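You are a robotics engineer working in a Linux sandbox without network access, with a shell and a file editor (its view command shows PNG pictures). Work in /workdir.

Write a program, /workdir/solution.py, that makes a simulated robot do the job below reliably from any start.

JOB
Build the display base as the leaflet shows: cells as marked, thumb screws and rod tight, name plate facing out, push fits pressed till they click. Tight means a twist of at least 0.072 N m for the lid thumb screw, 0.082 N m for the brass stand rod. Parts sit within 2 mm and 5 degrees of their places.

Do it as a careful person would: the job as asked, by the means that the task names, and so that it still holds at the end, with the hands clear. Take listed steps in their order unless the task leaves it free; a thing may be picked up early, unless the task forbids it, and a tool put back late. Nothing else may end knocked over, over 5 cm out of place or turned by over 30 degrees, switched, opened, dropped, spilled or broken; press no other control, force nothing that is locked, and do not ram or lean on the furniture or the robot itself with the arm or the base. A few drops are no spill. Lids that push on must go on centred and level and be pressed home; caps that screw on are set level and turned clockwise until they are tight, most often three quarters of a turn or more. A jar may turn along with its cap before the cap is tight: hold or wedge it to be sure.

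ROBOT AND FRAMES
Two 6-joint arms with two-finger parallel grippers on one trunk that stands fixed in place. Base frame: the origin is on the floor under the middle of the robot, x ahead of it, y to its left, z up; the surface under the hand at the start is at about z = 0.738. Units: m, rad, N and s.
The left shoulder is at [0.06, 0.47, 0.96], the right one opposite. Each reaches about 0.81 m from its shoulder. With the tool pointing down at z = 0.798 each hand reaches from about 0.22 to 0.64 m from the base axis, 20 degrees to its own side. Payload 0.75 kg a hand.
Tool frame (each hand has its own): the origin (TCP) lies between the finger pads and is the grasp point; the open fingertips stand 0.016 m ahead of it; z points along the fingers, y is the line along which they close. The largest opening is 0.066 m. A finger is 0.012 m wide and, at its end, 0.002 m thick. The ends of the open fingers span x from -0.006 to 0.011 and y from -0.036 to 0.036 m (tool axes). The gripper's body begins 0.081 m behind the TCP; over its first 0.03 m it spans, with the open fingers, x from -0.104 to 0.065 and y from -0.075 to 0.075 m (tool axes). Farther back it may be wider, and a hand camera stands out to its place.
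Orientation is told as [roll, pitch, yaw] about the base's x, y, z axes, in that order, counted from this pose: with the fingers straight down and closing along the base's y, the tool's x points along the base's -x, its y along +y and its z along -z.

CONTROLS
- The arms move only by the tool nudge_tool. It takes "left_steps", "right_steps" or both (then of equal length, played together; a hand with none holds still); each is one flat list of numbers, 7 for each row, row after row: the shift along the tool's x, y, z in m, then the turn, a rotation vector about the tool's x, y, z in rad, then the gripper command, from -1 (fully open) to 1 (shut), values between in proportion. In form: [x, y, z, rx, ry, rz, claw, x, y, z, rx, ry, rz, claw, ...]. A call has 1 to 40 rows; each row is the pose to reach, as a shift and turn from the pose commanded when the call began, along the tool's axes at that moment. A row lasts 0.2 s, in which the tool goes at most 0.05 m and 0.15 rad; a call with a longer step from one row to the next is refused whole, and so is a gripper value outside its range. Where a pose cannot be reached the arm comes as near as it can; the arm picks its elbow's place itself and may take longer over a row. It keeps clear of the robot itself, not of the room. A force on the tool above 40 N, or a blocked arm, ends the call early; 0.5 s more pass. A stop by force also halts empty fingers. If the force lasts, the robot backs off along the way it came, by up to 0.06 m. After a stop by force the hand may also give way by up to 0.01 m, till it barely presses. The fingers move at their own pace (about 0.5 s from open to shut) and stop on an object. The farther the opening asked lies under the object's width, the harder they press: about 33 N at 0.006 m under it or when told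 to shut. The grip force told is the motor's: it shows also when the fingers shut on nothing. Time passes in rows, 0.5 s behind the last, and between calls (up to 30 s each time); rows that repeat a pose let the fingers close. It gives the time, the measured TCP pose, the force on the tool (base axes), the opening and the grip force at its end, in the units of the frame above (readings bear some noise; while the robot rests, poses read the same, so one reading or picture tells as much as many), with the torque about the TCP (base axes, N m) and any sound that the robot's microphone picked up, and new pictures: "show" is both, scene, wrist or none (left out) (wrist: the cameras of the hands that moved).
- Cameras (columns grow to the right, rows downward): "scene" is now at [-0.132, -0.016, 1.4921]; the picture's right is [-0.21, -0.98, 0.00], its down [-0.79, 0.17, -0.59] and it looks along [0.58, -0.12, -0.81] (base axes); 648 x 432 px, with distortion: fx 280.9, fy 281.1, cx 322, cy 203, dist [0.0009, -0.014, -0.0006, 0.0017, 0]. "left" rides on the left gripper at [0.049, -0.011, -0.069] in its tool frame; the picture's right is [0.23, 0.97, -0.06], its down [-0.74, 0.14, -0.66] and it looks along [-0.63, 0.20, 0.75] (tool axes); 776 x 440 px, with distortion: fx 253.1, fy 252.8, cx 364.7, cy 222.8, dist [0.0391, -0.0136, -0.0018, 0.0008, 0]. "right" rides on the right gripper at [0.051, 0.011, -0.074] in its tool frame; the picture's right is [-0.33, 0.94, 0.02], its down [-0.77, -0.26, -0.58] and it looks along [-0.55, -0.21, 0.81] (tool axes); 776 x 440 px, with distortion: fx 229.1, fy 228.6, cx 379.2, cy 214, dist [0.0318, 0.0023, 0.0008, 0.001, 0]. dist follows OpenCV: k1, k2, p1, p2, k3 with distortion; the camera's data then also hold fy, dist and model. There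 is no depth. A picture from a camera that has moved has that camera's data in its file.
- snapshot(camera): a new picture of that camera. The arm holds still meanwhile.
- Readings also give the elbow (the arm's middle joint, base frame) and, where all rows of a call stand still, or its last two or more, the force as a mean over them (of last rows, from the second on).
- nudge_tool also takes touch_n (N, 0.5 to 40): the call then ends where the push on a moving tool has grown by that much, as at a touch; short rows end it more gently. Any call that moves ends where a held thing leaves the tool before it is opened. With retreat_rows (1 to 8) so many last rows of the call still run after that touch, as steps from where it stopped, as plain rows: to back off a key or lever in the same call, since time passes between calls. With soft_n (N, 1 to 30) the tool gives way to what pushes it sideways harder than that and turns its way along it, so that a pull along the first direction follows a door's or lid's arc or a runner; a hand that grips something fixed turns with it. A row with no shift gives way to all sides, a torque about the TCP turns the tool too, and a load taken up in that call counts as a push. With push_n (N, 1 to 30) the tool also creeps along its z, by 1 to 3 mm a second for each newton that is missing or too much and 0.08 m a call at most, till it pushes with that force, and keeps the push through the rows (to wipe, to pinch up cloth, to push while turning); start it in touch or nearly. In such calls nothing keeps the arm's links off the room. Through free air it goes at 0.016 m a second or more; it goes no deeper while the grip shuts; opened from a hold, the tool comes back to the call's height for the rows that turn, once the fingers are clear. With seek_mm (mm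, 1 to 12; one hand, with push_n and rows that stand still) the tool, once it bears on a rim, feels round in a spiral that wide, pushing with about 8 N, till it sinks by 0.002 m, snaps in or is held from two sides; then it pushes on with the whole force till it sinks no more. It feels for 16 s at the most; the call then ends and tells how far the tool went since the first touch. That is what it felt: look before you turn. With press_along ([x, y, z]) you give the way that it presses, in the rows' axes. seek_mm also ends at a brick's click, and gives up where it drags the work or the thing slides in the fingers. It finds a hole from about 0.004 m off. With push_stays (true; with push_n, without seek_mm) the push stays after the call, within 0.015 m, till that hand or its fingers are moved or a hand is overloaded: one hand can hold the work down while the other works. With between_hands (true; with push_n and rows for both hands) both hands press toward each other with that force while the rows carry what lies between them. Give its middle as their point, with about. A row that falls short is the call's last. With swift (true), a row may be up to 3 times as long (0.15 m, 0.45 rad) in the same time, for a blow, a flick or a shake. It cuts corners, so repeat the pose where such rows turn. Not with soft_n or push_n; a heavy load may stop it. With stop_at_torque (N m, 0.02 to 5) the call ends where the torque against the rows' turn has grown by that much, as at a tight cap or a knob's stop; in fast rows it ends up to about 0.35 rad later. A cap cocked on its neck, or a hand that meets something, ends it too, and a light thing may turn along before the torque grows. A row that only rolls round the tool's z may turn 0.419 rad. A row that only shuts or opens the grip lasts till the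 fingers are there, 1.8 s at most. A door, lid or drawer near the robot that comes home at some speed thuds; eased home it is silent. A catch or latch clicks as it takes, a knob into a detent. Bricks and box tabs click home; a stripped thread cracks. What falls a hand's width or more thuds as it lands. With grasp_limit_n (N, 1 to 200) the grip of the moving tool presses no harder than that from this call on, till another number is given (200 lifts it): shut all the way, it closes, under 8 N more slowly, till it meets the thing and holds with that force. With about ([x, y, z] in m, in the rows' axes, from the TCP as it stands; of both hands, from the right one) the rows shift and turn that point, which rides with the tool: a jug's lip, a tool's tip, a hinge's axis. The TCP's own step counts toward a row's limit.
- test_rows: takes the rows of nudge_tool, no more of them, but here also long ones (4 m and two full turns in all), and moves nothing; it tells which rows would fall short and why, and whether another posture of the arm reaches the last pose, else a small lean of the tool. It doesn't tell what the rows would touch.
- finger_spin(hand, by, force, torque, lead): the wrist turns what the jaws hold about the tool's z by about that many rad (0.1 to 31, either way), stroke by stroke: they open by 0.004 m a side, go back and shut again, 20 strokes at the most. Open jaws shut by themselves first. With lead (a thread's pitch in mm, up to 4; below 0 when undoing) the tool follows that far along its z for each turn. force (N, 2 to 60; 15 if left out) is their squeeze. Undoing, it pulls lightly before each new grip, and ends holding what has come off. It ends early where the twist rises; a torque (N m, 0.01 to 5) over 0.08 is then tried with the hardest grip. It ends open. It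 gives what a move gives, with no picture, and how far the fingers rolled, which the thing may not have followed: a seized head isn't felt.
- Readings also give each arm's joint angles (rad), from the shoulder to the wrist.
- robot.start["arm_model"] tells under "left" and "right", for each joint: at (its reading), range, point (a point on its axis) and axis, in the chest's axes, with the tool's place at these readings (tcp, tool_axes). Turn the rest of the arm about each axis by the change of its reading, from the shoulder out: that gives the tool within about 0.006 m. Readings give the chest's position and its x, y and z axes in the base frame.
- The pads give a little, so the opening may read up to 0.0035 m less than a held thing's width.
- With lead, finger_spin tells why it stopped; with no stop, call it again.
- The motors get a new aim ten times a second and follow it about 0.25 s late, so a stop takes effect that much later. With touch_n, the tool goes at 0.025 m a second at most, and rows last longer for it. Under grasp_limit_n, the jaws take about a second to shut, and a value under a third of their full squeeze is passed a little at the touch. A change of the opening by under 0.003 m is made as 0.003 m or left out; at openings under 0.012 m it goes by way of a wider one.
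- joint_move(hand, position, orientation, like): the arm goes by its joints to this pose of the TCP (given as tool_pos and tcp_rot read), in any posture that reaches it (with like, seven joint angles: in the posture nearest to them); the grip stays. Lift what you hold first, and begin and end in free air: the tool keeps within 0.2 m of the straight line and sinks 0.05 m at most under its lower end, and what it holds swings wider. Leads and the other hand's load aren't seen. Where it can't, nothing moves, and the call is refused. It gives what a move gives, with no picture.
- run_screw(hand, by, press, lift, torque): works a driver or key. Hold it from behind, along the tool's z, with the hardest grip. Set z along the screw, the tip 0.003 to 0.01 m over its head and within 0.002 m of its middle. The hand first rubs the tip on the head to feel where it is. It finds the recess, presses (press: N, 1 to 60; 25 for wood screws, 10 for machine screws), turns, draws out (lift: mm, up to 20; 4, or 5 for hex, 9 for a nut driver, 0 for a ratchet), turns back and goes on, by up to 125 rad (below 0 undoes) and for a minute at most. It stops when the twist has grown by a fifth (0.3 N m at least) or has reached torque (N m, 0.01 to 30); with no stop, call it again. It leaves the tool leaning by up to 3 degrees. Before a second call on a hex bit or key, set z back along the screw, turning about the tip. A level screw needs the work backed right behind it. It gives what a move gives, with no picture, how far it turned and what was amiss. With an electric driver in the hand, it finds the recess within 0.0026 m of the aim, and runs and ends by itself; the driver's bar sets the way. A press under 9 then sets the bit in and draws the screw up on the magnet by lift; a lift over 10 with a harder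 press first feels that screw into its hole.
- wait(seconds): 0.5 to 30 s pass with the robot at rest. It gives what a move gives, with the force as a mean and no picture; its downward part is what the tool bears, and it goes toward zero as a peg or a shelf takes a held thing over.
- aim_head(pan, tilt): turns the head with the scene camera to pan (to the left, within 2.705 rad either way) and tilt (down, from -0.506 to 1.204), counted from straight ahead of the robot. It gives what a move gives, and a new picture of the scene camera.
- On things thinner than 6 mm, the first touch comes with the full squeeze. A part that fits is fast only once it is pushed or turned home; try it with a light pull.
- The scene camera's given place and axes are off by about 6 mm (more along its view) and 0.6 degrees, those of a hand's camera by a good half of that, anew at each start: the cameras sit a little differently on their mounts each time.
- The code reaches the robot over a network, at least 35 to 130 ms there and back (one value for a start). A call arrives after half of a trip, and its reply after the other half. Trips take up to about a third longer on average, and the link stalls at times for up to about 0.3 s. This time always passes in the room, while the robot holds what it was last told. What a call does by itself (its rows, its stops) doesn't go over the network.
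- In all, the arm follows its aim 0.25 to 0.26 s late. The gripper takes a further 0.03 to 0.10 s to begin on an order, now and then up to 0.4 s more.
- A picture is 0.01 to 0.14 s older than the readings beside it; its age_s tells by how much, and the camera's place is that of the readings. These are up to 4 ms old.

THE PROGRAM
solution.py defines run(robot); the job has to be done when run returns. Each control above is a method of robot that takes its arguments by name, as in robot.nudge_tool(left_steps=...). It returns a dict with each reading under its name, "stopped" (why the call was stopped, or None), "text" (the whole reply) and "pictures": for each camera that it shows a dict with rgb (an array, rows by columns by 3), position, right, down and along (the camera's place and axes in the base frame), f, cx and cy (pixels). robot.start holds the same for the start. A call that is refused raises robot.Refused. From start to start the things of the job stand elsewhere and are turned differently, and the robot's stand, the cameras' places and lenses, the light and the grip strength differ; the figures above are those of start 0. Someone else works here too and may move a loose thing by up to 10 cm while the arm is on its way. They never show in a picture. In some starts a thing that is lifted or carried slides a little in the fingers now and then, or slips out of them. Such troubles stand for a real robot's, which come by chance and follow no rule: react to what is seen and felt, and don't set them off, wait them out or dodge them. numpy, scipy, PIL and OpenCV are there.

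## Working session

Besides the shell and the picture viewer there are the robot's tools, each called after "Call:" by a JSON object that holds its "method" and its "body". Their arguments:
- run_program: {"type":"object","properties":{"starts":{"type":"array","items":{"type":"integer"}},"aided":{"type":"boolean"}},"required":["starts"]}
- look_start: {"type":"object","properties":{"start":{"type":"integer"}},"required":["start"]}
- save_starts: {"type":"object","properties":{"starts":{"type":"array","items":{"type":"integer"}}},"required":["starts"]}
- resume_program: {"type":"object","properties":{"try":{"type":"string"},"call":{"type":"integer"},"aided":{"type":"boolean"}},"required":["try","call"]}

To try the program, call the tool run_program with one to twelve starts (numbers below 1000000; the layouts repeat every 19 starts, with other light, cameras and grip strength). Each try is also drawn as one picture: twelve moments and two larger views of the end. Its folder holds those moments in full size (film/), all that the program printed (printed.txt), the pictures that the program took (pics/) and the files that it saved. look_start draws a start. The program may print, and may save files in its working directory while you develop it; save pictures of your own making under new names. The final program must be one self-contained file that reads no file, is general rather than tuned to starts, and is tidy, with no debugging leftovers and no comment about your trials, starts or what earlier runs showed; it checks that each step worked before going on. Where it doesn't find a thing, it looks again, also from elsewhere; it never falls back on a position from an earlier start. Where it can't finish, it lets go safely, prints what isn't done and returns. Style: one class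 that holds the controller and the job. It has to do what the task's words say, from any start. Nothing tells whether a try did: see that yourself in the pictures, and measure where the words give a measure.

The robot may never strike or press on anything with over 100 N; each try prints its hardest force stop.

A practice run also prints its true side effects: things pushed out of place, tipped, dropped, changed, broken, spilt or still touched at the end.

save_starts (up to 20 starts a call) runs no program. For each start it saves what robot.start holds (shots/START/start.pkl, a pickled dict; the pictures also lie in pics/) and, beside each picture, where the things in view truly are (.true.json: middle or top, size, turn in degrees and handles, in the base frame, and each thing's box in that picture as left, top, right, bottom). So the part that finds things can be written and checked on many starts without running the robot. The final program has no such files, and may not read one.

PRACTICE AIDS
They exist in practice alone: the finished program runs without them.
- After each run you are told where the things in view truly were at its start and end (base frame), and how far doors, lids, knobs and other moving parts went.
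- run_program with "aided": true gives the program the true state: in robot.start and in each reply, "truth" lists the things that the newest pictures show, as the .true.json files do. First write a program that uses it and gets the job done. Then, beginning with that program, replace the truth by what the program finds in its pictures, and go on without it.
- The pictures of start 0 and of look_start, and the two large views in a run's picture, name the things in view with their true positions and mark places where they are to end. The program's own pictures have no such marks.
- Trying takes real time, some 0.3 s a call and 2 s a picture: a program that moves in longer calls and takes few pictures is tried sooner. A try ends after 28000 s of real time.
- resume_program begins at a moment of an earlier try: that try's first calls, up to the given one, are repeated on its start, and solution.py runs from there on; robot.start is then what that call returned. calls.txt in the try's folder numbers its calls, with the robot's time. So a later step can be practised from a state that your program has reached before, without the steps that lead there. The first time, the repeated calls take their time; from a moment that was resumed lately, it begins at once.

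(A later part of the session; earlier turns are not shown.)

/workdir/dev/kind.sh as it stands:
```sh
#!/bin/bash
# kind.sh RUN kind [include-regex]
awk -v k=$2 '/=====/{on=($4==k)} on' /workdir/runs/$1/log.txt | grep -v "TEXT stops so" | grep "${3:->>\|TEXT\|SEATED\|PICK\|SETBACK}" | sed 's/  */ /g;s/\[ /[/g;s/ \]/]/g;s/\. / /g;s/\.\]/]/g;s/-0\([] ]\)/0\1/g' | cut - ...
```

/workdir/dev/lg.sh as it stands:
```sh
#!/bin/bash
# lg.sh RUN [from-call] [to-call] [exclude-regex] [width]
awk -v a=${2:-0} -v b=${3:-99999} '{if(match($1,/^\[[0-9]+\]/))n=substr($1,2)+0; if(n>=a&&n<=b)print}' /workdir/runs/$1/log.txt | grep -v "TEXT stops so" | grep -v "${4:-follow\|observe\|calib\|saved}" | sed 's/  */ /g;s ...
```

```bash
cd /workdir; for s in 19 20 22 27 29 30 34; do echo == $s; dev/kind.sh 034_start$s lamp '=====\|press\|wiggle\|lowered\|SEATED\|POKE\|heard\|SETBACK\|PICK' 125 | grep -v "press 1 "; done
```

```text
== 19
[603] ===== 8 lamp t 3130 sim 1418
[603] PICK lamp right cost 0.24 True [0 0 9.8] 6.0 tilt [-14, -15] at [109 -106.8 0]
[622] >> lowered [-0.3 0.6 4.7 0.1 0.2 -0.1] w 16.6 F [-8.2 -6.1 5.1] 
[623] >> press 14 [0.5 -0.3 4.3 0.1 0.1 -0.1] w 16.6 F [5.7 6.5 10.6] 
[624] >> press 23 [3.8 -3.3 -1.7 -0.6 -0.5 0.1] w 16.8 F [7.6 7.1 14] 
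[625] >> press 31 [5.6 -4.7 -4.5 -0.9 -0.9 0.3] w 16.1 F [9.5 10.1 23.5] 
[631] SEATED True [0.4 0.2 1.4] tilt 0.7 TRUE [-49.1 29.5 47] yaw 59.0 tilt 11 box [0.477, -0.097] -86.0
[631] POKE lamp
[638] >> press 14 [-46.7 22.7 54.1] w 13.1 F [0.8 1 10.5]
[639] >> press 23 [-45.4 21.8 53.9] w 13.3 F [6.7 6 18.3]
[640] >> press 31 [-45.2 21.7 53.9] w 13.3 F [10.9 11.3 23.8]
[641] >> press 35 [-43.3 19.1 53.2] w 13.3 F [-5.9 -3.3 1.8]
[641] SETBACK the right arm was stopped: stopped in row 4 (right hand): the force on the tool passed its limit at 40 N (the r
[642] >> press 0 [-45.2 21.2 53.6] w 13.1 F [6.2 5.6 3.1]
[649] SEATED True [0.5 0.2 0.6] tilt 1.6 TRUE [-51 30.6 46] yaw 58.0 tilt 1 box [0.477, -0.098] -86.0
[649] POKE lamp
[656] >> press 14 [-42.8 23.6 52.7] w 13.3 F [6.1 7 12.9]
[657] >> press 23 [-41.8 20.1 52.4] w 13.8 F [-0.9 1.1 16.2]
[658] >> press 31 [-42.4 14.6 51.1] w 14.0 F [3.8 5.3 23.9]
[659] >> press 35 [-42.2 14.4 51] w 14.3 F [15.4 16.2 30.5]
[661] SETBACK the lamp does not click poke<fasten<build
[662] >> press 0 [-44.1 12.2 83.5] w 18.2 F [-3.8 -3.6 -1.2]
[668] SEATED True [0.2 -0.2 -0.4] tilt 1.5 TRUE [-51 30.6 45] yaw 59.0 tilt 6 box [0.476, -0.098] -86.0
[668] POKE lamp
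[675] TEXT heard: snap
[675] >> press 14 [-47.7 18.6 52.2] w 13.3 F [6.4 4.7 11.9]
[677] ===== 9 lamp t 3334 sim 1538
[677] PICK lamp right cost 0.78 True [0 0 9.8] 6.0 tilt [-26, -30] at [-240.8 -129.4 0.7]
[693] >> lowered [0.1 -0.3 6.9 0.1 0.1 0.3] w 16.3 F [-2.9 -0.8 6.3] 
[694] >> wiggle 4 [0.5 -1.2 6.9 -0.2 -0.2 -0.2] w 16.3 F [0.1 0 1.8] 
[695] >> wiggle 4 [1.1 -1.6 6.2 -0.1 -0.4 0] w 16.3 F [0.8 2.1 6.1] 
[696] >> press 14 [1.3 -1.7 6.2 -0.1 -0.6 0] w 16.3 F [1.8 2.4 9.6] 
[697] >> press 23 [1.5 -5.3 2.5 -0.6 -0.9 -0.4] w 16.3 F [5.8 5.3 12.9] 
[698] >> press 31 [1.7 -10 -3.1 -1.3 -1.5 -0.7] w 15.9 F [11.5 10.4 19.6] 
[704] SEATED True [0.1 -0.1 2.6] tilt 2.0 TRUE [50.6 29.4 47] yaw -178.0 tilt 13 box [0.475, -0.099] -87.0
[704] POKE lamp
[709] >> press 14 [59.8 17.3 54] w 13.3 F [5.7 3.1 13.5]
[710] >> press 23 [59.7 18.5 53.4] w 13.6 F [1.1 1.6 19.4]
[711] >> press 31 [59.9 18.8 52.2] w 13.6 F [1.8 0.6 23.5]
[712] TEXT heard: snap
[712] >> press 35 [59.6 19.6 50.1] w 13.6 F [3.9 3.8 23.9]
== 20
[365] ===== 3 lamp t 1631 sim 913
[365] PICK lamp right cost 0.09 True [0 0 9.9] 6.0 tilt [-8, -7] at [188.9 -76.2 -0.3]
[383] >> lowered [-0.4 0.8 8.5 0.1 0.3 0] w 16.7 F [-6.8 -6.1 8.4] 
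[384] >> wiggle 4 [1.3 -2.2 5.8 -0.5 -0.3 -0.1] w 16.4 F [-6.9 -5.8 -3.9] 
[385] >> press 14 [1.7 -2.4 4.2 -0.5 -0.3 0] w 16.4 F [7.8 7.6 10.1] 
[386] >> press 23 [4.2 -4.9 -3.7 -1.4 -1 0.1] w 16.1 F [1.4 2.4 14.5] 
[387] >> press 31 [4.4 -4.9 -3.8 -1.4 -1 0.1] w 16.1 F [9.8 7.9 28.8] 
[393] SEATED True [0.4 0 1.5] tilt 3.9 TRUE [-50.4 31.5 47] yaw -24.0 tilt 9 box [0.476, -0.118] -85.0
[393] POKE lamp
[399] >> press 14 [-50 24.5 53] w 13.6 F [-0.4 -1.2 9.7]
[400] >> press 23 [-48.9 23.6 52.7] w 13.6 F [8 6.7 20.1]
[401] >> press 31 [-48.7 23.6 52.7] w 13.6 F [7.6 7 24.5]
[402] >> press 35 [-49 23.2 52.8] w 13.6 F [-5.4 -4.7 -0.2]
[402] SETBACK the right arm was stopped: stopped in row 4 (right hand): the force on the tool passed its limit at 40 N (the r
[403] >> press 0 [-49 23.1 52.8] w 13.3 F [-5.3 -4.3 0]
[410] SEATED True [1 -0.6 3.2] tilt 3.9 TRUE [-49.4 31.4 47] yaw -24.0 tilt 9 box [0.476, -0.118] -85.0
[410] POKE lamp
[417] >> press 14 [-47.3 23.7 53.7] w 13.9 F [2.5 2.2 8.5]
[418] >> press 23 [-47.3 23.5 53.6] w 13.9 F [9.5 8.4 17.1]
[419] >> press 31 [-47.2 23.5 53.5] w 13.9 F [5.3 5.2 23.2]
[420] >> press 35 [-47.1 23.6 53.4] w 13.9 F [14.5 13.8 32.4]
[422] SETBACK the lamp does not click poke<fasten<build
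[423] >> press 0 [-48.2 21.6 84.4] w 18.3 F [3.5 3.5 0.5]
[429] SEATED True [0.1 -0.7 1.5] tilt 2.9 TRUE [-50.5 30.5 47] yaw -24.0 tilt 8 box [0.476, -0.118] -85.0
[429] POKE lamp
[435] >> press 14 [-48.6 25.8 53.4] w 13.6 F [1.6 0.9 10.6]
[436] >> press 23 [-48.4 25.8 53.4] w 13.6 F [10.5 8.9 18.2]
[437] >> press 31 [-48.1 26.1 53.4] w 13.6 F [15.2 13 27.7]
[438] >> press 35 [-48.4 25.8 53.4] w 13.6 F [-1.9 -1.3 0.9]
[438] SETBACK the right arm was stopped: stopped in row 4 (right hand): the force on the tool passed its limit at 40 N (the r
[439] >> press 0 [-48.5 25.9 53.4] w 13.6 F [-1.2 -1 0.8]
[441] ===== 4 lamp t 1852 sim 1034
[441] PICK lamp left cost 0.74 False [0 0 9.9] 6.0 tilt [5, 0] at [-343.7 -73.4 1.9]
[445] PICK lamp left cost 0.7 False [0 0 9.9] 6.0 tilt [-1, 0] at [-363 -129.9 -1]
[460] >> press 0 [-121.2 -108 1.7] w 16.7 F [0.6 0.1 1.3]
[462] PICK lamp right cost 0.0 True [0 0 9.9] 6.0 tilt [0, 0] at [-121.2 -107.9 -0.9]
[478] >> lowered [-0.8 0.9 6.9 0.2 -0.1 0.1] w 16.4 F [2.1 1.1 5.1] 
[479] >> wiggle 4 [0.7 -1.7 5.7 -0.4 -0.1 0.1] w 16.4 F [0.3 1.4 0.8] 
[480] >> press 14 [0.8 -1.8 5.2 -0.3 0 0] w 16.4 F [0.1 1 9] 
[481] TEXT heard: snap
[481] >> press 23 [1.1 -1.7 0.5 -0.2 0 0] w 16.4 F [5.8 5 15.2] FAST
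== 22
[277] ===== 3 lamp t 1196 sim 653
[277] PICK lamp right cost 0.01 True [0 0 9.5] 6.0 tilt [-1, 0] at [340.1 -98.3 0.1]
[295] >> lowered [0.5 -0.6 6.4 -0.3 -0.2 0.2] w 16.0 F [-3.1 -3.4 8.4] 
[296] >> wiggle 4 [0.7 -1.4 5.9 -0.3 -0.3 0.1] w 16.0 F [-0.7 0 0.1] 
[297] >> press 14 [0.5 -1.3 5.1 -0.2 -0.2 0.1] w 16.0 F [5.1 4.4 11.2] 
[298] >> press 23 [1 -1.8 1.8 -0.2 -0.1 0.1] w 16.0 F [5.5 5.1 16.8] 
[299] >> press 31 [1.7 -3.1 -3.1 -0.3 -0.3 0] w 15.6 F [8.7 7.7 23.2] 
[305] SEATED True [0.4 -0.3 0.4] tilt 2.9 TRUE [-48.5 29.9 44] yaw 22.0 tilt 7 box [0.437, -0.175] -89.0
[305] POKE lamp
[311] >> press 14 [-46.3 27.1 50.3] w 13.3 F [5.5 4.5 12.3]
[312] TEXT heard: snap
[312] >> press 23 [-45.8 26.8 48.8] w 13.3 F [6.1 5.5 16.3]
[314] ===== 4 lamp t 1307 sim 713
[314] PICK lamp right cost 0.19 True [0 0 9.5] 6.0 tilt [-5, -15] at [-229.9 -97.1 0.3]
[330] >> lowered [0.3 -0.4 6.5 -0.1 0 0] w 16.0 F [-0.8 -0.8 7.9] 
[331] >> wiggle 4 [0.8 -1.8 5.7 -0.2 -0.2 0] w 15.6 F [-0.4 0 -0.8] 
[332] >> press 14 [0.9 -1.7 5.2 -0.1 -0.1 0] w 15.6 F [5.9 3.8 9] 
[333] >> press 23 [1.9 -3.2 3.4 -0.4 -0.2 0.2] w 15.6 F [9.4 5.6 14.6] 
[334] >> press 31 [3.3 -5.6 -1.6 -1 -0.7 0.4] w 16.0 F [9.2 6.4 17.8] 
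[340] SEATED True [0.3 -0.1 0.2] tilt 0.7 TRUE [50 29 46] yaw 105.0 tilt 12 box [0.436, -0.175] -90.0
[340] POKE lamp
[345] >> press 14 [52.5 27.8 51.8] w 13.3 F [0.6 0 9.4]
[346] TEXT heard: snap
[346] >> press 23 [53 27.6 48.6] w 13.3 F [5.4 4.1 14.6]
== 27
[466] ===== 7 lamp t 1671 sim 1108
[466] PICK lamp right cost 0.0 True [0 0 9.3] 6.0 tilt [0, 0] at [216.9 -76.6 0.1]
[485] >> lowered [0.1 0.2 6.1 0.1 0.2 0.1] w 15.6 F [1.8 1.5 4.9] 
[486] >> press 14 [0 0.3 4.3 0.3 0.4 0.1] w 15.6 F [7.1 5.3 9.5] 
[487] >> press 23 [1.1 -0.7 -0.9 0.1 0.2 -0.2] w 15.8 F [2.8 2.1 15.1] 
[488] >> press 31 [1.5 -1.1 -2.7 0.1 0.2 -0.5] w 15.2 F [3.2 3.3 24.3] 
[494] SEATED True [0.4 -0.1 1.2] tilt 3.6 TRUE [-48 29 44] yaw 75.0 tilt 9 box [0.437, -0.181] -90.0
[494] POKE lamp
[500] >> press 14 [-46.5 28.2 49.3] w 12.6 F [4.5 3.7 9.8]
[501] TEXT heard: snap
[501] >> press 23 [-46.6 28.5 47.5] w 12.6 F [6 4.9 19.8]
[503] ===== 8 lamp t 1760 sim 1161
[503] PICK lamp right cost 0.0 True [0 0 9.3] 6.0 tilt [1, 0] at [310.3 -81.5 0.2]
[520] >> lowered [0.2 -0.2 6.2 -0.1 -0.2 0.4] w 15.6 F [-1.7 -0.6 7.1] 
[521] >> press 14 [0.3 -0.2 5.7 0.1 -0.2 0.3] w 15.6 F [2 2 9.6] 
[522] >> press 23 [0.9 -1.2 2.6 0.1 -0.2 0.3] w 15.6 F [2.3 1.8 16.6] 
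[523] >> press 31 [1.4 -2.5 -2.2 -0.1 -0.3 0.5] w 15.2 F [3.3 2.6 24.5] 
[529] SEATED True [0.3 -0.5 0.6] tilt 4.2 TRUE [49 28 45] yaw 174.0 tilt 12 box [0.437, -0.181] -90.0
[529] POKE lamp
[535] >> press 14 [52.7 23.3 50.7] w 12.6 F [-0.7 -1.3 12.1]
[536] >> press 23 [52.6 23.1 48.7] w 12.6 F [6.2 3.5 16.3]
[537] TEXT heard: snap
[537] >> press 31 [52.4 23.1 47] w 12.6 F [2 1.3 28.3]
== 29
[277] ===== 3 lamp t 1187 sim 641
[277] PICK lamp right cost 0.1 True [0 0 9.4] 6.0 tilt [-7, -7] at [346.6 -95 0.2]
[294] >> lowered [0.5 -0.1 6.4 0.2 -0.2 0.1] w 15.8 F [-6.2 -5.5 4.7] 
[295] >> wiggle 4 [1.2 -0.9 6 -0.2 -0.2 0] w 15.8 F [3.6 3.2 4.4] 
[296] >> press 14 [1.4 -1.3 5.4 -0.3 -0.3 0.1] w 15.8 F [6.5 7 7.8] 
[297] >> press 23 [2.4 -2.1 2.5 -0.5 -0.5 -0.1] w 15.8 F [8 7.8 16] 
[298] >> press 31 [3.8 -3.8 -1.5 -0.9 -0.9 -0.2] w 15.6 F [9.6 8.3 22.4] 
[304] SEATED True [0.7 0.1 0.4] tilt 1.0 TRUE [-48 28.7 45] yaw 37.0 tilt 12 box [0.469, -0.14] -88.0
[304] POKE lamp
[309] >> press 14 [-47.8 29.9 51.2] w 13.4 F [5.7 3.7 10.5]
[310] >> press 23 [-47.7 29.7 51.2] w 13.4 F [2.3 1.6 18]
[311] >> press 31 [-47.6 29.6 51.1] w 13.4 F [9.9 9.2 27.1]
[312] >> press 35 [-47.6 29.7 50.9] w 13.4 F [13.7 12.1 35]
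[314] SETBACK the lamp does not click poke<fasten<build
[315] >> press 0 [-48 29.3 80] w 17.5 F [4.4 4.6 -0.2]
[321] SEATED True [0.5 -0.2 1.1] tilt 1.7 TRUE [-48 29.7 44] yaw 35.0 tilt 6 box [0.469, -0.14] -88.0
[321] POKE lamp
[328] TEXT heard: snap
[328] >> press 14 [-45.6 27 48.2] w 13.9 F [0.7 0.7 8.7]
[330] ===== 4 lamp t 1340 sim 733
[330] PICK lamp right cost 0.01 True [0 0 9.4] 6.0 tilt [-1, 0] at [132 -137 0.4]
[350] >> lowered [-0.5 0.2 4.8 0.1 0.2 0.3] w 15.6 F [-0.6 -0.9 7.3] 
[351] >> press 14 [-0.5 0 3.4 0.2 0.2 0.3] w 15.6 F [2.3 1.8 8.4] 
[352] TEXT heard: snap
[352] >> press 23 [0.2 -0.5 -1 0.2 0.1 0.3] w 15.6 F [5.5 3.3 13.3] FAST
== 30
[271] ===== 3 lamp t 1273 sim 730
[271] PICK lamp right cost 0.11 True [0 0 9.3] 6.0 tilt [-7, -7] at [303.3 -52.2 0.1]
[289] >> lowered [0.1 0.2 7 0.1 0.1 0.1] w 15.6 F [-2 -1.4 5.1] 
[290] >> wiggle 4 [2 -1.6 6 -0.4 -0.4 -0.1] w 15.6 F [-2.1 -1.2 4] 
[291] >> press 14 [2.3 -1.8 5.6 -0.5 -0.4 -0.1] w 15.6 F [1.4 3 8.3] 
[292] >> press 23 [3.7 -3.3 3.2 -0.7 -0.6 -0.3] w 15.6 F [3 1.8 16.9] 
[293] >> press 31 [5.8 -5.7 -2.7 -1.1 -1.1 -0.3] w 15.1 F [7.6 8.2 22] 
[299] SEATED True [1.1 0.2 -0.9] tilt 3.2 TRUE [-46.6 28 46] yaw -38.0 tilt 20 box [0.432, -0.092] -95.0
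[299] POKE lamp
[306] >> press 14 [-43.8 22.8 54] w 13.0 F [0.2 -1.3 12.6]
[307] >> press 23 [-41 22.9 49.3] w 14.3 F [5.7 4.2 20.3]
[308] >> press 31 [-40.7 23.3 49] w 14.6 F [-1.2 -1.6 26.8]
[309] >> press 35 [-40.5 23.9 48.8] w 14.6 F [8.2 7 33.9]
[311] SETBACK the lamp does not click poke<fasten<build
[312] >> press 0 [-41.2 23.5 77.5] w 17.7 F [7.2 7 -0.4]
[318] SEATED False [0 -0.1 2] tilt 0.4 TRUE [-44.7 29.2 46] yaw -36.0 tilt 22 box [0.432, -0.091] -95.0
[324] ===== 3 lamp t 1419 sim 817
[324] PICK lamp right cost 0.13 True [0 0 9.3] 6.0 tilt [-8, 7] at [-43.7 21.6 34.9]
[340] >> lowered [0.7 0.8 6.7 0.1 -0.1 0] w 15.6 F [-6.5 -6 8.1] 
[341] >> wiggle 4 [1.6 -0.5 6.8 -0.2 -0.5 0.4] w 15.6 F [-7.6 -6.7 0.3] 
[342] >> wiggle 4 [1.8 -0.8 6.5 -0.1 -0.3 0.2] w 15.6 F [-3.4 -2.8 1.3] 
[343] >> press 14 [1.9 -0.8 5.4 0 -0.2 0.4] w 15.6 F [4.6 4.9 11.4] 
[344] >> press 23 [2.4 -0.5 3.4 0.2 -0.3 0.2] w 15.6 F [7 6.7 16.9] 
[345] >> press 31 [3.1 0.1 -0.4 0.4 -0.3 0.1] w 15.1 F [11.2 10.5 27.1] 
[351] SEATED True [0.9 0.8 5.6] tilt 4.1 TRUE [-46.4 30.3 44] yaw -172.0 tilt 9 box [0.428, -0.097] -96.0
[351] POKE lamp
[357] >> press 14 [-38.1 18.1 51.3] w 12.7 F [1.9 2 8.6]
[358] TEXT heard: snap
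[358] >> press 23 [-39 17.7 48.8] w 13.0 F [5.6 6.6 16.2]
[360] ===== 4 lamp t 1632 sim 914
[360] PICK lamp left cost 1.61 True [0 0 9.3] 6.0 tilt [-37, -45] at [-336.8 -137 1.6]
[370] SETBACK the left arm can't reach that far travel<insert<place<build
[377] >> press 0 [-395.6 -156.5 -31.1 -4.9 -1.6 95.8] w 15.3 F [-0.3 -1.3 2.7] 
[385] ===== 4 lamp t 1678 sim 964
[385] PICK lamp left cost 1.69 True [0 0 9.3] 3.5 tilt [-44, -45] at [-337.7 -137.6 -0.2]
[404] >> lowered [0.9 0.9 6.4 0.2 -0.4 -0.1] w 15.6 F [-0.3 1.8 6.5] 
[405] >> wiggle 4 [-2.3 -1.5 5.7 -0.5 0.8 -0.2] w 15.3 F [-0.7 0 0.2] 
[406] >> press 14 [-5.2 -2.9 4 -1.2 1.5 -0.4] w 15.6 F [9.1 -13.5 11.8] 
[407] >> press 23 [-15.5 -5.8 -3.6 -2.9 3.7 -0.5] w 0.0 F [-5.5 5.2 1.6] 
[407] SETBACK the left arm was stopped: stopped in row 4 (left hand): the held thing left the tool; the commanded pose is now
[408] >> press 0 [-15.5 -5.8 -3.6 -2.9 3.7 -0.5] w 0.0 F [-3.9 6.4 0.5] 
[418] ===== 4 lamp t 1783 sim 1035
[418] PICK lamp right cost 0.01 True [0 0 9.3] 6.0 tilt [-1, 0] at [58.2 18.9 34.5]
[438] >> lowered [0.4 0.1 6 -0.3 0 0.1] w 15.6 F [-1.2 -0.6 8.5] 
[439] >> press 14 [0.5 0 5.3 -0.2 0.1 0.1] w 15.6 F [3.6 3 12] 
[440] >> press 23 [1 -0.6 2.5 -0.4 -0.1 0.4] w 15.6 F [3.1 3.1 16] 
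[441] >> press 31 [1.7 -1.3 -0.9 -0.6 -0.3 0.6] w 15.1 F [-1.2 0 24.2] 
[447] SEATED True [0.6 -0.2 1.5] tilt 3.3 TRUE [50.6 28.3 45] yaw -107.0 tilt 10 box [0.426, -0.105] -98.0
[447] POKE lamp
[454] >> press 14 [66.2 17 51.1] w 12.7 F [0.2 1.1 8.9]
[455] >> press 23 [66.4 16.9 50.8] w 12.7 F [0.6 1.3 17.1]
[456] >> press 31 [66.9 16.4 49.4] w 12.7 F [0.5 0.8 24.1]
[457] >> press 35 [66.5 16.5 48.8] w 12.7 F [4.4 4.3 26]
[459] SETBACK the lamp does not click poke<fasten<build
[460] >> press 0 [64.3 20.2 81.1] w 17.2 F [-2.6 -1.2 -1.2]
== 34
[400] ===== 3 lamp t 1792 sim 998
[400] PICK lamp left cost 0.44 True [0 0 9.3] 6.0 tilt [-17, -22] at [-240.3 -137.7 1]
[417] >> lowered [1.1 -0.2 7.5 0.1 -0.4 -0.2] w 15.5 F [-7.2 8.7 3.6] 
[418] >> wiggle 4 [-1.5 -2.1 6.5 -0.5 0.5 -0.4] w 15.5 F [2.6 -1.9 2.1] 
[419] >> wiggle 4 [-1.9 -3 4.5 -0.7 0.4 0] w 15.5 F [2.8 -2.3 6.4] 
[420] >> press 14 [-3.6 -4.9 2.9 -1.2 0.6 -0.1] w 15.5 F [8.5 -6.8 10.4] 
[421] >> press 23 [-8.5 -9.9 -5.2 -2.5 1.9 -0.5] w 14.1 F [7.7 -6.7 17] 
[422] >> press 31 [-9.7 -11.4 -5.4 -2.8 2.3 -0.7] w 13.7 F [11.6 -11.2 26.6] 
[428] SEATED True [-0.5 0.2 1.1] tilt 2.3 TRUE [-50.6 28.4 45] yaw -16.0 tilt 16 box [0.507, -0.011] -93.0
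[428] POKE lamp
[433] >> press 14 [-58.1 12.2 52] w 12.9 F [7.3 -6.2 12.1]
[434] >> press 23 [-63.2 7 48.7] w 12.9 F [6.5 -5.5 22.4]
[435] >> press 31 [-71.5 -5.5 32.1] w 12.6 F [1.4 -1.5 25]
[436] >> press 35 [-72.6 -8.7 33] w 12.6 F [-3.5 2.1 3.4]
[436] SETBACK the left arm was stopped: stopped in row 4 (left hand): the force on the tool passed its limit at 40 N (the rea
[437] >> press 0 [-72.6 -8.8 33.1] w 12.6 F [-3.3 1.6 2.9]
[444] SEATED True [-0.8 -1.8 -1.2] tilt 5.9 TRUE [-50.5 27.4 45] yaw -15.0 tilt 15 box [0.507, -0.011] -93.0
[444] POKE lamp
[449] >> press 14 [-59 12.8 51.4] w 12.9 F [7.9 -9.2 12.7]
[450] >> press 23 [-58.3 5 48.1] w 13.7 F [-1.7 -0.4 20.7]
[451] >> press 31 [-61.8 -6.9 31.8] w 12.9 F [4.4 -5.9 24.3]
[452] >> press 35 [-63.4 -9 31.5] w 12.9 F [10.9 -12.6 30.7]
[454] SETBACK the lamp does not click poke<fasten<build
[455] >> press 0 [-63.2 -10.1 63.6] w 18.1 F [7.1 -7.6 -0.3]
[462] SEATED True [0.2 -1.4 3.3] tilt 4.3 TRUE [-48.5 27.5 44] yaw -14.0 tilt 11 box [0.507, -0.011] -93.0
[462] POKE lamp
[469] >> press 14 [-56.4 10.4 51] w 13.3 F [4.8 -3.9 10.9]
[470] >> press 23 [-62.5 9.1 48.8] w 13.7 F [-1.1 1.9 19.4]
[471] >> press 31 [-69.2 7.9 46.1] w 14.1 F [2.5 -0.2 25.9]
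[472] >> press 35 [-74.2 2.2 34.3] w 11.8 F [9.9 -7.3 26.9]
[474] SETBACK the lamp does not click poke<fasten<build
[475] >> press 0 [-75.9 2.8 64.3] w 17.8 F [2.1 -1.3 -1.5]
[477] ===== 4 lamp t 2105 sim 1141
[477] PICK lamp right cost 0.25 True [0 0 9.3] 6.0 tilt [-15, -15] at [281.5 -136.2 0.1]
[496] >> lowered [-0.9 1.6 6.8 0.3 0.1 -0.1] w 15.5 F [2.4 1.5 2.7] 
[497] >> wiggle 4 [1.2 -1.2 3.9 -0.5 -0.5 -0.1] w 15.5 F [-3.3 -4.1 -2.3] 
[498] >> press 14 [1 -1.4 3.8 -0.6 -0.7 0] w 15.5 F [6.5 5.3 8.8] 
[499] >> press 23 [3.1 -3.5 -1.2 -1.4 -1.5 0.1] w 15.5 F [5.1 5.4 16.6] 
[500] >> press 31 [3.3 -3.9 -1.4 -1.5 -1.6 0.4] w 15.5 F [13.3 12.7 25.3] 
[506] SEATED True [0 -0.3 1.2] tilt 3.4 TRUE [48.6 28.6 43] yaw -102.0 tilt 6 box [0.505, -0.012] -93.0
[506] POKE lamp
[513] >> press 14 [38.8 13.7 48.9] w 12.6 F [4.6 3.3 10.3]
[514] >> press 23 [42.3 10.1 47.7] w 13.3 F [0.4 0 20.3]
[515] >> press 31 [46.4 6.1 45.5] w 13.3 F [6.7 6.5 32.4]
[516] >> press 35 [54.6 -1.1 31.3] w 12.6 F [9 6.5 24.1]
[518] SETBACK the lamp does not click poke<fasten<build
[519] >> press 0 [53.7 0.4 61.5] w 17.4 F [-2.9 -2.2 -0.2]
[526] SEATED True [0.4 -0.5 1.6] tilt 2.3 TRUE [48.6 28.6 42] yaw -102.0 tilt 6 box [0.505, -0.012] -93.0
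[526] POKE lamp
[533] >> press 14 [38.6 11.6 49.4] w 13.3 F [-1.3 -0.4 11.3]
[534] >> press 23 [38.8 11.5 49.1] w 13.3 F [12 10.4 21.6]
[535] >> press 31 [45.2 12.6 46.4] w 14.4 F [7.9 4.5 30.4]
[536] >> press 35 [49.3 12.8 45.6] w 14.1 F [7.1 5.8 32.6]
[537] TEXT heard: snap
```

```bash
cd /workdir; sed -n '309,313p' runs/034_start29/calls.txt | cut -c1-600; cat dev/hooks.py; ls tmp/*.py | head -80
```

```text
309 695.3 s nudge_tool
310 696.7 s nudge_tool
311 698.1 s nudge_tool
312 699.5 s nudge_tool
313 700.9 s nudge_tool
"""development wrapper: builds the sources, logs calls, saves and restores the controller state"""
import glob,sys,time,pickle,os,types,json,traceback
os.environ['OMP_NUM_THREADS']=os.environ['OPENBLAS_NUM_THREADS']='1'
def source(): return ''.join(open(f).read() for f in sorted(glob.glob('/workdir/src/*.py')))
def module(path=None):
    m=types.ModuleType('built');sys.modules['built']=m;t=source();path=path or '/workdir/tmp/built.py';open(path,'w').write(t)
    exec(compile(t,path,'exec'),m.__dict__);m.cv2.setNumThreads(1);m.np.set_printoptions(precision=2,suppress=True,linewidth=200);return m
class Proxy:
    def __init__(s,robot,n=0): s._r=robot;s.n=n;s.start=robot.start;s.Refused=robot.Refused;s.truth={};s.last=robot.start;s.wall=0;s.note(robot.start)
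    def note(s,r):
        t=r.get('truth')
        if t:
            s.seen=t if isinstance(t,list) else t['things']
            for x in (t if isinstance(t,list) else t['things']):
                if 'size' in x:
                    L=s.truth.setdefault(x['name'],[]);L[:]=[u for u in L if sum((a-b)**2 for a,b in zip(u['centre'],x['centre']))>.01**2]+[x]
    def __getattr__(s,k):
        f=getattr(s._r,k)
        def g(**kw):
            t=time.time()
            try: r=f(**kw)
            finally: s.n+=1;s.wall+=time.time()-t
            s.note(r)
            if 'left_width' in r: s.last=r
            s.reply=r
            return r
        return g
def log(*a):
    with open('log.txt','a') as f: print(*a,file=f)
def save(b,name=None):
    d={k:v for k,v in vars(b).items() if k!='robot'};d['_truth']=b.robot.truth
    pickle.dump(d,open(f'state_{name or b.robot.n}.pkl','wb'));log('saved',b.robot.n)
def restore(cls,robot,path,n):
    b=cls.__new__(cls);d=pickle.load(open(path,'rb'));b.robot=Proxy(robot,n);b.robot.truth=d.pop('_truth');vars(b).update(d);return b
tmp/built.py
tmp/built0.py
tmp/built10.py
tmp/d_bak.py
tmp/e1.py
tmp/e2.py
tmp/err.py
tmp/err2.py
tmp/err3.py
tmp/err4.py
tmp/err5.py
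tmp/err6.py
tmp/k1.py
tmp/k2.py
tmp/k3.py
tmp/k4.py
tmp/k5.py
tmp/k6.py
tmp/k7.py
tmp/k8.py
tmp/k9.py
tmp/lay.py
tmp/lay2.py
tmp/lay3.py
tmp/p1.py
tmp/p2.py
tmp/p3.py
tmp/r1.py
tmp/servo.py
tmp/t1.py
tmp/t10.py
tmp/t11.py
tmp/t2.py
tmp/t3.py
tmp/t4.py
tmp/t5.py
tmp/t6.py
tmp/t7.py
tmp/t8.py
tmp/t9.py
tmp/u1.py
tmp/u2.py
tmp/u3.py
tmp/u4.py
```

```bash
cd /workdir; dev/lg.sh 034_start19 753 800 'follow\|calib\|saved\|observe mat' 150; echo; dev/lg.sh 034_start34 545 604 'follow\|calib\|saved\|observe mat' 150
```

```text
[753] fit plate 0.65 100 [-0.8 -0.9 0 -0.1 0.1 0.6] crop 133
[753] MOVED plate [-0.7 -10.3 -10 -79.6 15.6 0.6]
uper().place(step)
 ~~~~~~~~~~~~~^^^^^^
 File "/workdir/runs/034_start19/built.py", line 1909, in place
 arm = self.fetch(step)
 File "/workdir/runs/034_start19/built.py", line 1884, in fetch
 self.read_plate(self.in_work)
 ~~~~~~~~~~~~~~~^^^^^^^^^^^^^^
 File "/workdir/dev/devrun.py", line 83, in read_plate
 def read_plate(s,plate): super().read_plate(plate);s.L('PLATE text faces',-plate.pose[:3,1],'up',plate.pose[:3,2])
 ~~~~~~~~~~~~~~~~~~^^^^^^^
 File "/workdir/runs/034_start19/built.py", line 1308, in read_plate
 lower, upper = self.lettering(view, plate, np.sign(facing))
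 ~~~~~~~~~~~~~~^^^^^^^^^^^^^^^^^^^^^^^^^^^^^^
TypeError: Dev.lettering() takes 3 positional arguments but 4 were given

[753] GIVE UP plate
[754] >> press 0 [219.1 -109.2 55] w 66.0 F [1.2 -0.4 -0.1]
[755] grip 72.0 -> 66.0 0.0
[756] ===== 11 rod t 3636 sim 1684
[756] PICK rod left cost 1.14 True [0 0 48.9] 9.0 tilt [-37, -38] at [-337 47.1 2.8]
[759] fit rod 0.92 181 [-0.5 -1.3 -0.2 0.1 0.1 0] crop 134
[762] fit rod 0.94 313 [-0.3 -0.1 0.1 0.1 -0.3 0] crop 135
[763] grip 0.0 -> 10.8 31.6
[765] held rod 0.86 166 [-0.4 -0.1 0.2 0.1 -0.3 -0.1] crop 136
[767] observe box 0.87 466 [-0.1 0.1 -0.4] [-0.2 0 0.1]
[767] held rod 0.88 163 [0.3 -0.1 0 -0.2 -0.8 0.1] crop 137
[770] observe box 0.85 556 [-0.9 -0.6 0.4] [-0.8 0.1 -0.1]
[770] held rod 0.84 161 [0 0.1 0.2 0 0.3 0] crop 138
[775] >> rub 2 [3.7 -3.7 24.2 -0.1 0.2 -0.4] w 10.8 F [8.6 -13.4 0.3] 
[776] >> rub 2 [1.7 -5.5 24 -0.1 0 -0.3] w 10.8 F [2.2 -3.4 -1.3] 
[777] >> rub 2 [-0.8 -13.1 17.2 -0.8 0.6 -0.6] w 10.8 F [7 -12.7 -2.5] 
[778] >> rub 2 [-3 -14.5 11.3 -0.5 0.6 0.2] w 10.8 F [-6.9 10.1 1.9] 
[778] >> above [-3 -14.5 11.3 -0.5 0.6 0.2] w 10.8 F [-6.9 10.1 1.9] 
[779] >> lowered [4.6 -13 11.7 0.1 -0.6 -0.1] w 10.8 F [-0.9 -0.9 1.8] 
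[780] >> wiggle 4 [3 -12.8 10.9 -0.4 0.5 -0.3] w 10.8 F [0.5 -1.4 1.6] 
[781] >> press 1 [1.6 -13.6 10.6 -0.6 0.9 -0.3] w 10.8 F [-3.7 5.9 -0.6] 
[782] grip 16.5 -> 16.8 0.1
[784] grip 50.0 -> 49.7 0.1
[785] observe box 0.63 644 [0.8 0.4 -0.3] [-0.2 0 0.1]
[785] fit rod 0.20 156 [4.3 -4.1 -18.2 3.5 3.6 0] crop 139
[785] SEATED False [0.2 -0.1 -13.3] tilt 5.0 TRUE [53.3 4.2 39] yaw -152.0 tilt 90 box [0.474, -0.1] -87.0
[785] SETBACK the rod does not sit in its place place<build
[786] >> press 0 [15.2 -28.6 107.9] w 49.7 F [4.8 -6.3 -1.2]
[787] grip 55.7 -> 55.7 0.1
[791] observe box 0.89 643 [0.1 -0.2 0.2] [-0.3 0 0]
[793] observe box 0.88 655 [0.4 -0.1 -0.1] [-0.3 -0.2 0]
[793] fit rod 0.37 106 [-1.6 -3.3 -0.1 2.4 -1.1 0] crop 140
[793] SEATED False [-0.3 -0.6 4.7] tilt 2.6 TRUE [53.3 4.2 39] yaw -152.0 tilt 90 box [0.474, -0.1] -87.0
[795] observe box 0.91 726 [-0.2 -0.1 0.1] [0.2 0.1 -0.1]
[797] observe box 0.90 728 [-1 0.4 0.1] [-0.3 0 0]
[799] observe box 0.92 705 [0.9 0.1 -0.1] [-0.3 0 -0.1]
[799] SEARCH 3 [('rod', 81, -3, 5)]
[799] ===== 11 rod t 3817 sim 1796
[799] ROUTE rod False cpu 11
[799] SETBACK no rod is found that a hand can take fetch<place<build
[800] >> press 0 [40.3 -26 135] w 66.0 F [-1.5 -0.9 -1.1]

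[546] fit rod 0.96 212 [0.4 -0.9 1.2 0.3 0.2 0] crop 88
[549] fit rod 0.98 343 [-0.1 -0.3 0.2 0.2 0 0] crop 89
[550] grip 0.0 -> 10.0 30.0
[552] held rod 0.81 169 [0.4 -0.1 -0.4 -0.1 -1 0] crop 90
[554] observe box 0.74 439 [-0.7 -0.3 -0.2] [-0.7 -0.2 0.3]
[554] held rod 0.82 169 [0.1 0.1 0.2 -0.1 -0.2 0.1] crop 91
[556] observe box 0.78 462 [-0.1 0.1 0.1] [-0.5 -0.2 0.3]
[556] held rod 0.87 169 [-0.2 0 -0.2 0.2 0.3 -0.1] crop 92
[561] >> rub 2 [3.1 0.7 24.3 -0.3 0.3 -0.2] w 10.0 F [4 -4.6 -1.8] 
[562] >> rub 2 [0.1 -1 23.6 -0.3 0 -0.2] w 10.0 F [6.1 -6.5 -1.5] 
[563] >> rub 2 [-3.2 -1.9 23.6 0 -0.1 0.2] w 10.0 F [2 -1.6 0.1] 
[564] >> rub 2 [-3.6 -0.7 23.5 0.2 0 0] w 10.0 F [-1.9 2.8 5.5] 
[565] >> wiggle 4 [-4.9 -3.9 23 -0.6 0.4 0.1] w 10.0 F [-5.9 6.8 -0.8] 
[566] >> press 1 [-5.8 -4.3 23.1 -0.8 0.6 0.1] w 10.0 F [2.7 -3.8 0.4] 
[568] observe box 0.78 556 [-0.2 -0.2 0] [-0.7 -0.2 0.2]
[568] held rod 0.87 162 [0.3 -0.1 -1 -0.3 -2.3 0.1] crop 93
[573] >> rub 2 [-0.9 0.5 22.9 -0.3 0.2 -0.1] w 10.0 F [-1.8 3 5.2] 
[574] >> rub 2 [0.5 2.2 22.5 0 0 0.2] w 10.0 F [-1.4 2 3.5] 
[575] >> rub 2 [2.6 4.2 22.1 0 -0.1 0] w 10.0 F [-6.5 7 2] 
[576] >> rub 2 [4.1 3.1 21.8 0.1 -0.3 -0.1] w 10.0 F [6.3 -7.3 4.8] 
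[577] >> wiggle 4 [6.7 -5 13.3 -1.1 0.3 -0.4] w 10.0 F [5.7 -7.7 -0.1] 
[577] >> above [6.7 -5 13.3 -1.1 0.3 -0.4] w 10.0 F [5.7 -7.7 -0.1] 
[580] >> lowered [9.5 -4.4 6 0.3 -0.6 0] w 10.0 F [6.1 -8.5 7.8] 
[581] >> press 1 [9.2 -4.9 6 0.1 -0.5 -0.1] w 10.0 F [7.4 -6.4 0.1] 
[582] grip 15.9 -> 15.9 0.0
[584] grip 50.0 -> 50.0 0.0
[585] observe box 0.58 687 [0 0 0] [0 0 0]
[585] fit rod 0.24 209 [0.1 0.4 2.8 -0.4 0.1 0] crop 94
[585] SEATED False [0 0.1 7.5] tilt 0.4 TRUE [-29.3 80.6 27] yaw -26.0 tilt 113 box [0.505, -0.012] -93.0
[585] SETBACK the rod does not sit in its place place<build
[586] >> press 0 [4.8 -22.4 103.7] w 50.0 F [5.6 -6.9 1.2]
[587] grip 56.0 -> 55.9 0.1
[590] observe box 0.85 696 [1 0.2 0.1] [-0.3 -0.1 0]
[593] observe box 0.88 655 [0.1 0.2 0.1] [-0.2 0 0]
[593] fit rod 0.36 75 [-7.4 -6.4 -8.7 5.8 -6.5 0] crop 95
[593] SEATED False [-0.4 -0.2 -3.3] tilt 8.7 TRUE [-29.3 80.6 27] yaw -26.0 tilt 113 box [0.505, -0.012] -93.0
[595] observe box 0.92 704 [0 -0.1 0] [-0.1 -0.2 0.2]
[598] observe box 0.88 708 [0 0 0] [0 -0.2 0.2]
[600] observe box 0.90 732 [-0.2 0.2 0] [-0.2 -0.1 0.1]
[600] SEARCH 3 [('rod', -39, 62, 27)]
[600] ===== 5 rod t 2691 sim 1412
[600] ROUTE rod True cpu 6
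[600] PICK rod right cost 5.34 False [0 0 65] 2.0 tilt [15, 15] at [-50.2 1 25.3]
[603] observe box 0.78 429 [1.4 0.1 0] [-0.8 0.2 0]
[603] fit rod 0.56 108 [-1.2 -7.8 0.2 1.9 -0.7 -12] crop 96
[603] MOVED rod [-12.4 1.3 -26.9 31.4 141.7 -9.2]
[603] REPLAN
[603] ROUTE rod False cpu 4
[603] SETBACK no rod is found that a hand can take fetch<place<build
[604] >> press 0 [-41.8 71.5 79.3] w 35.9 F [-9.1 -10 0.4]
```

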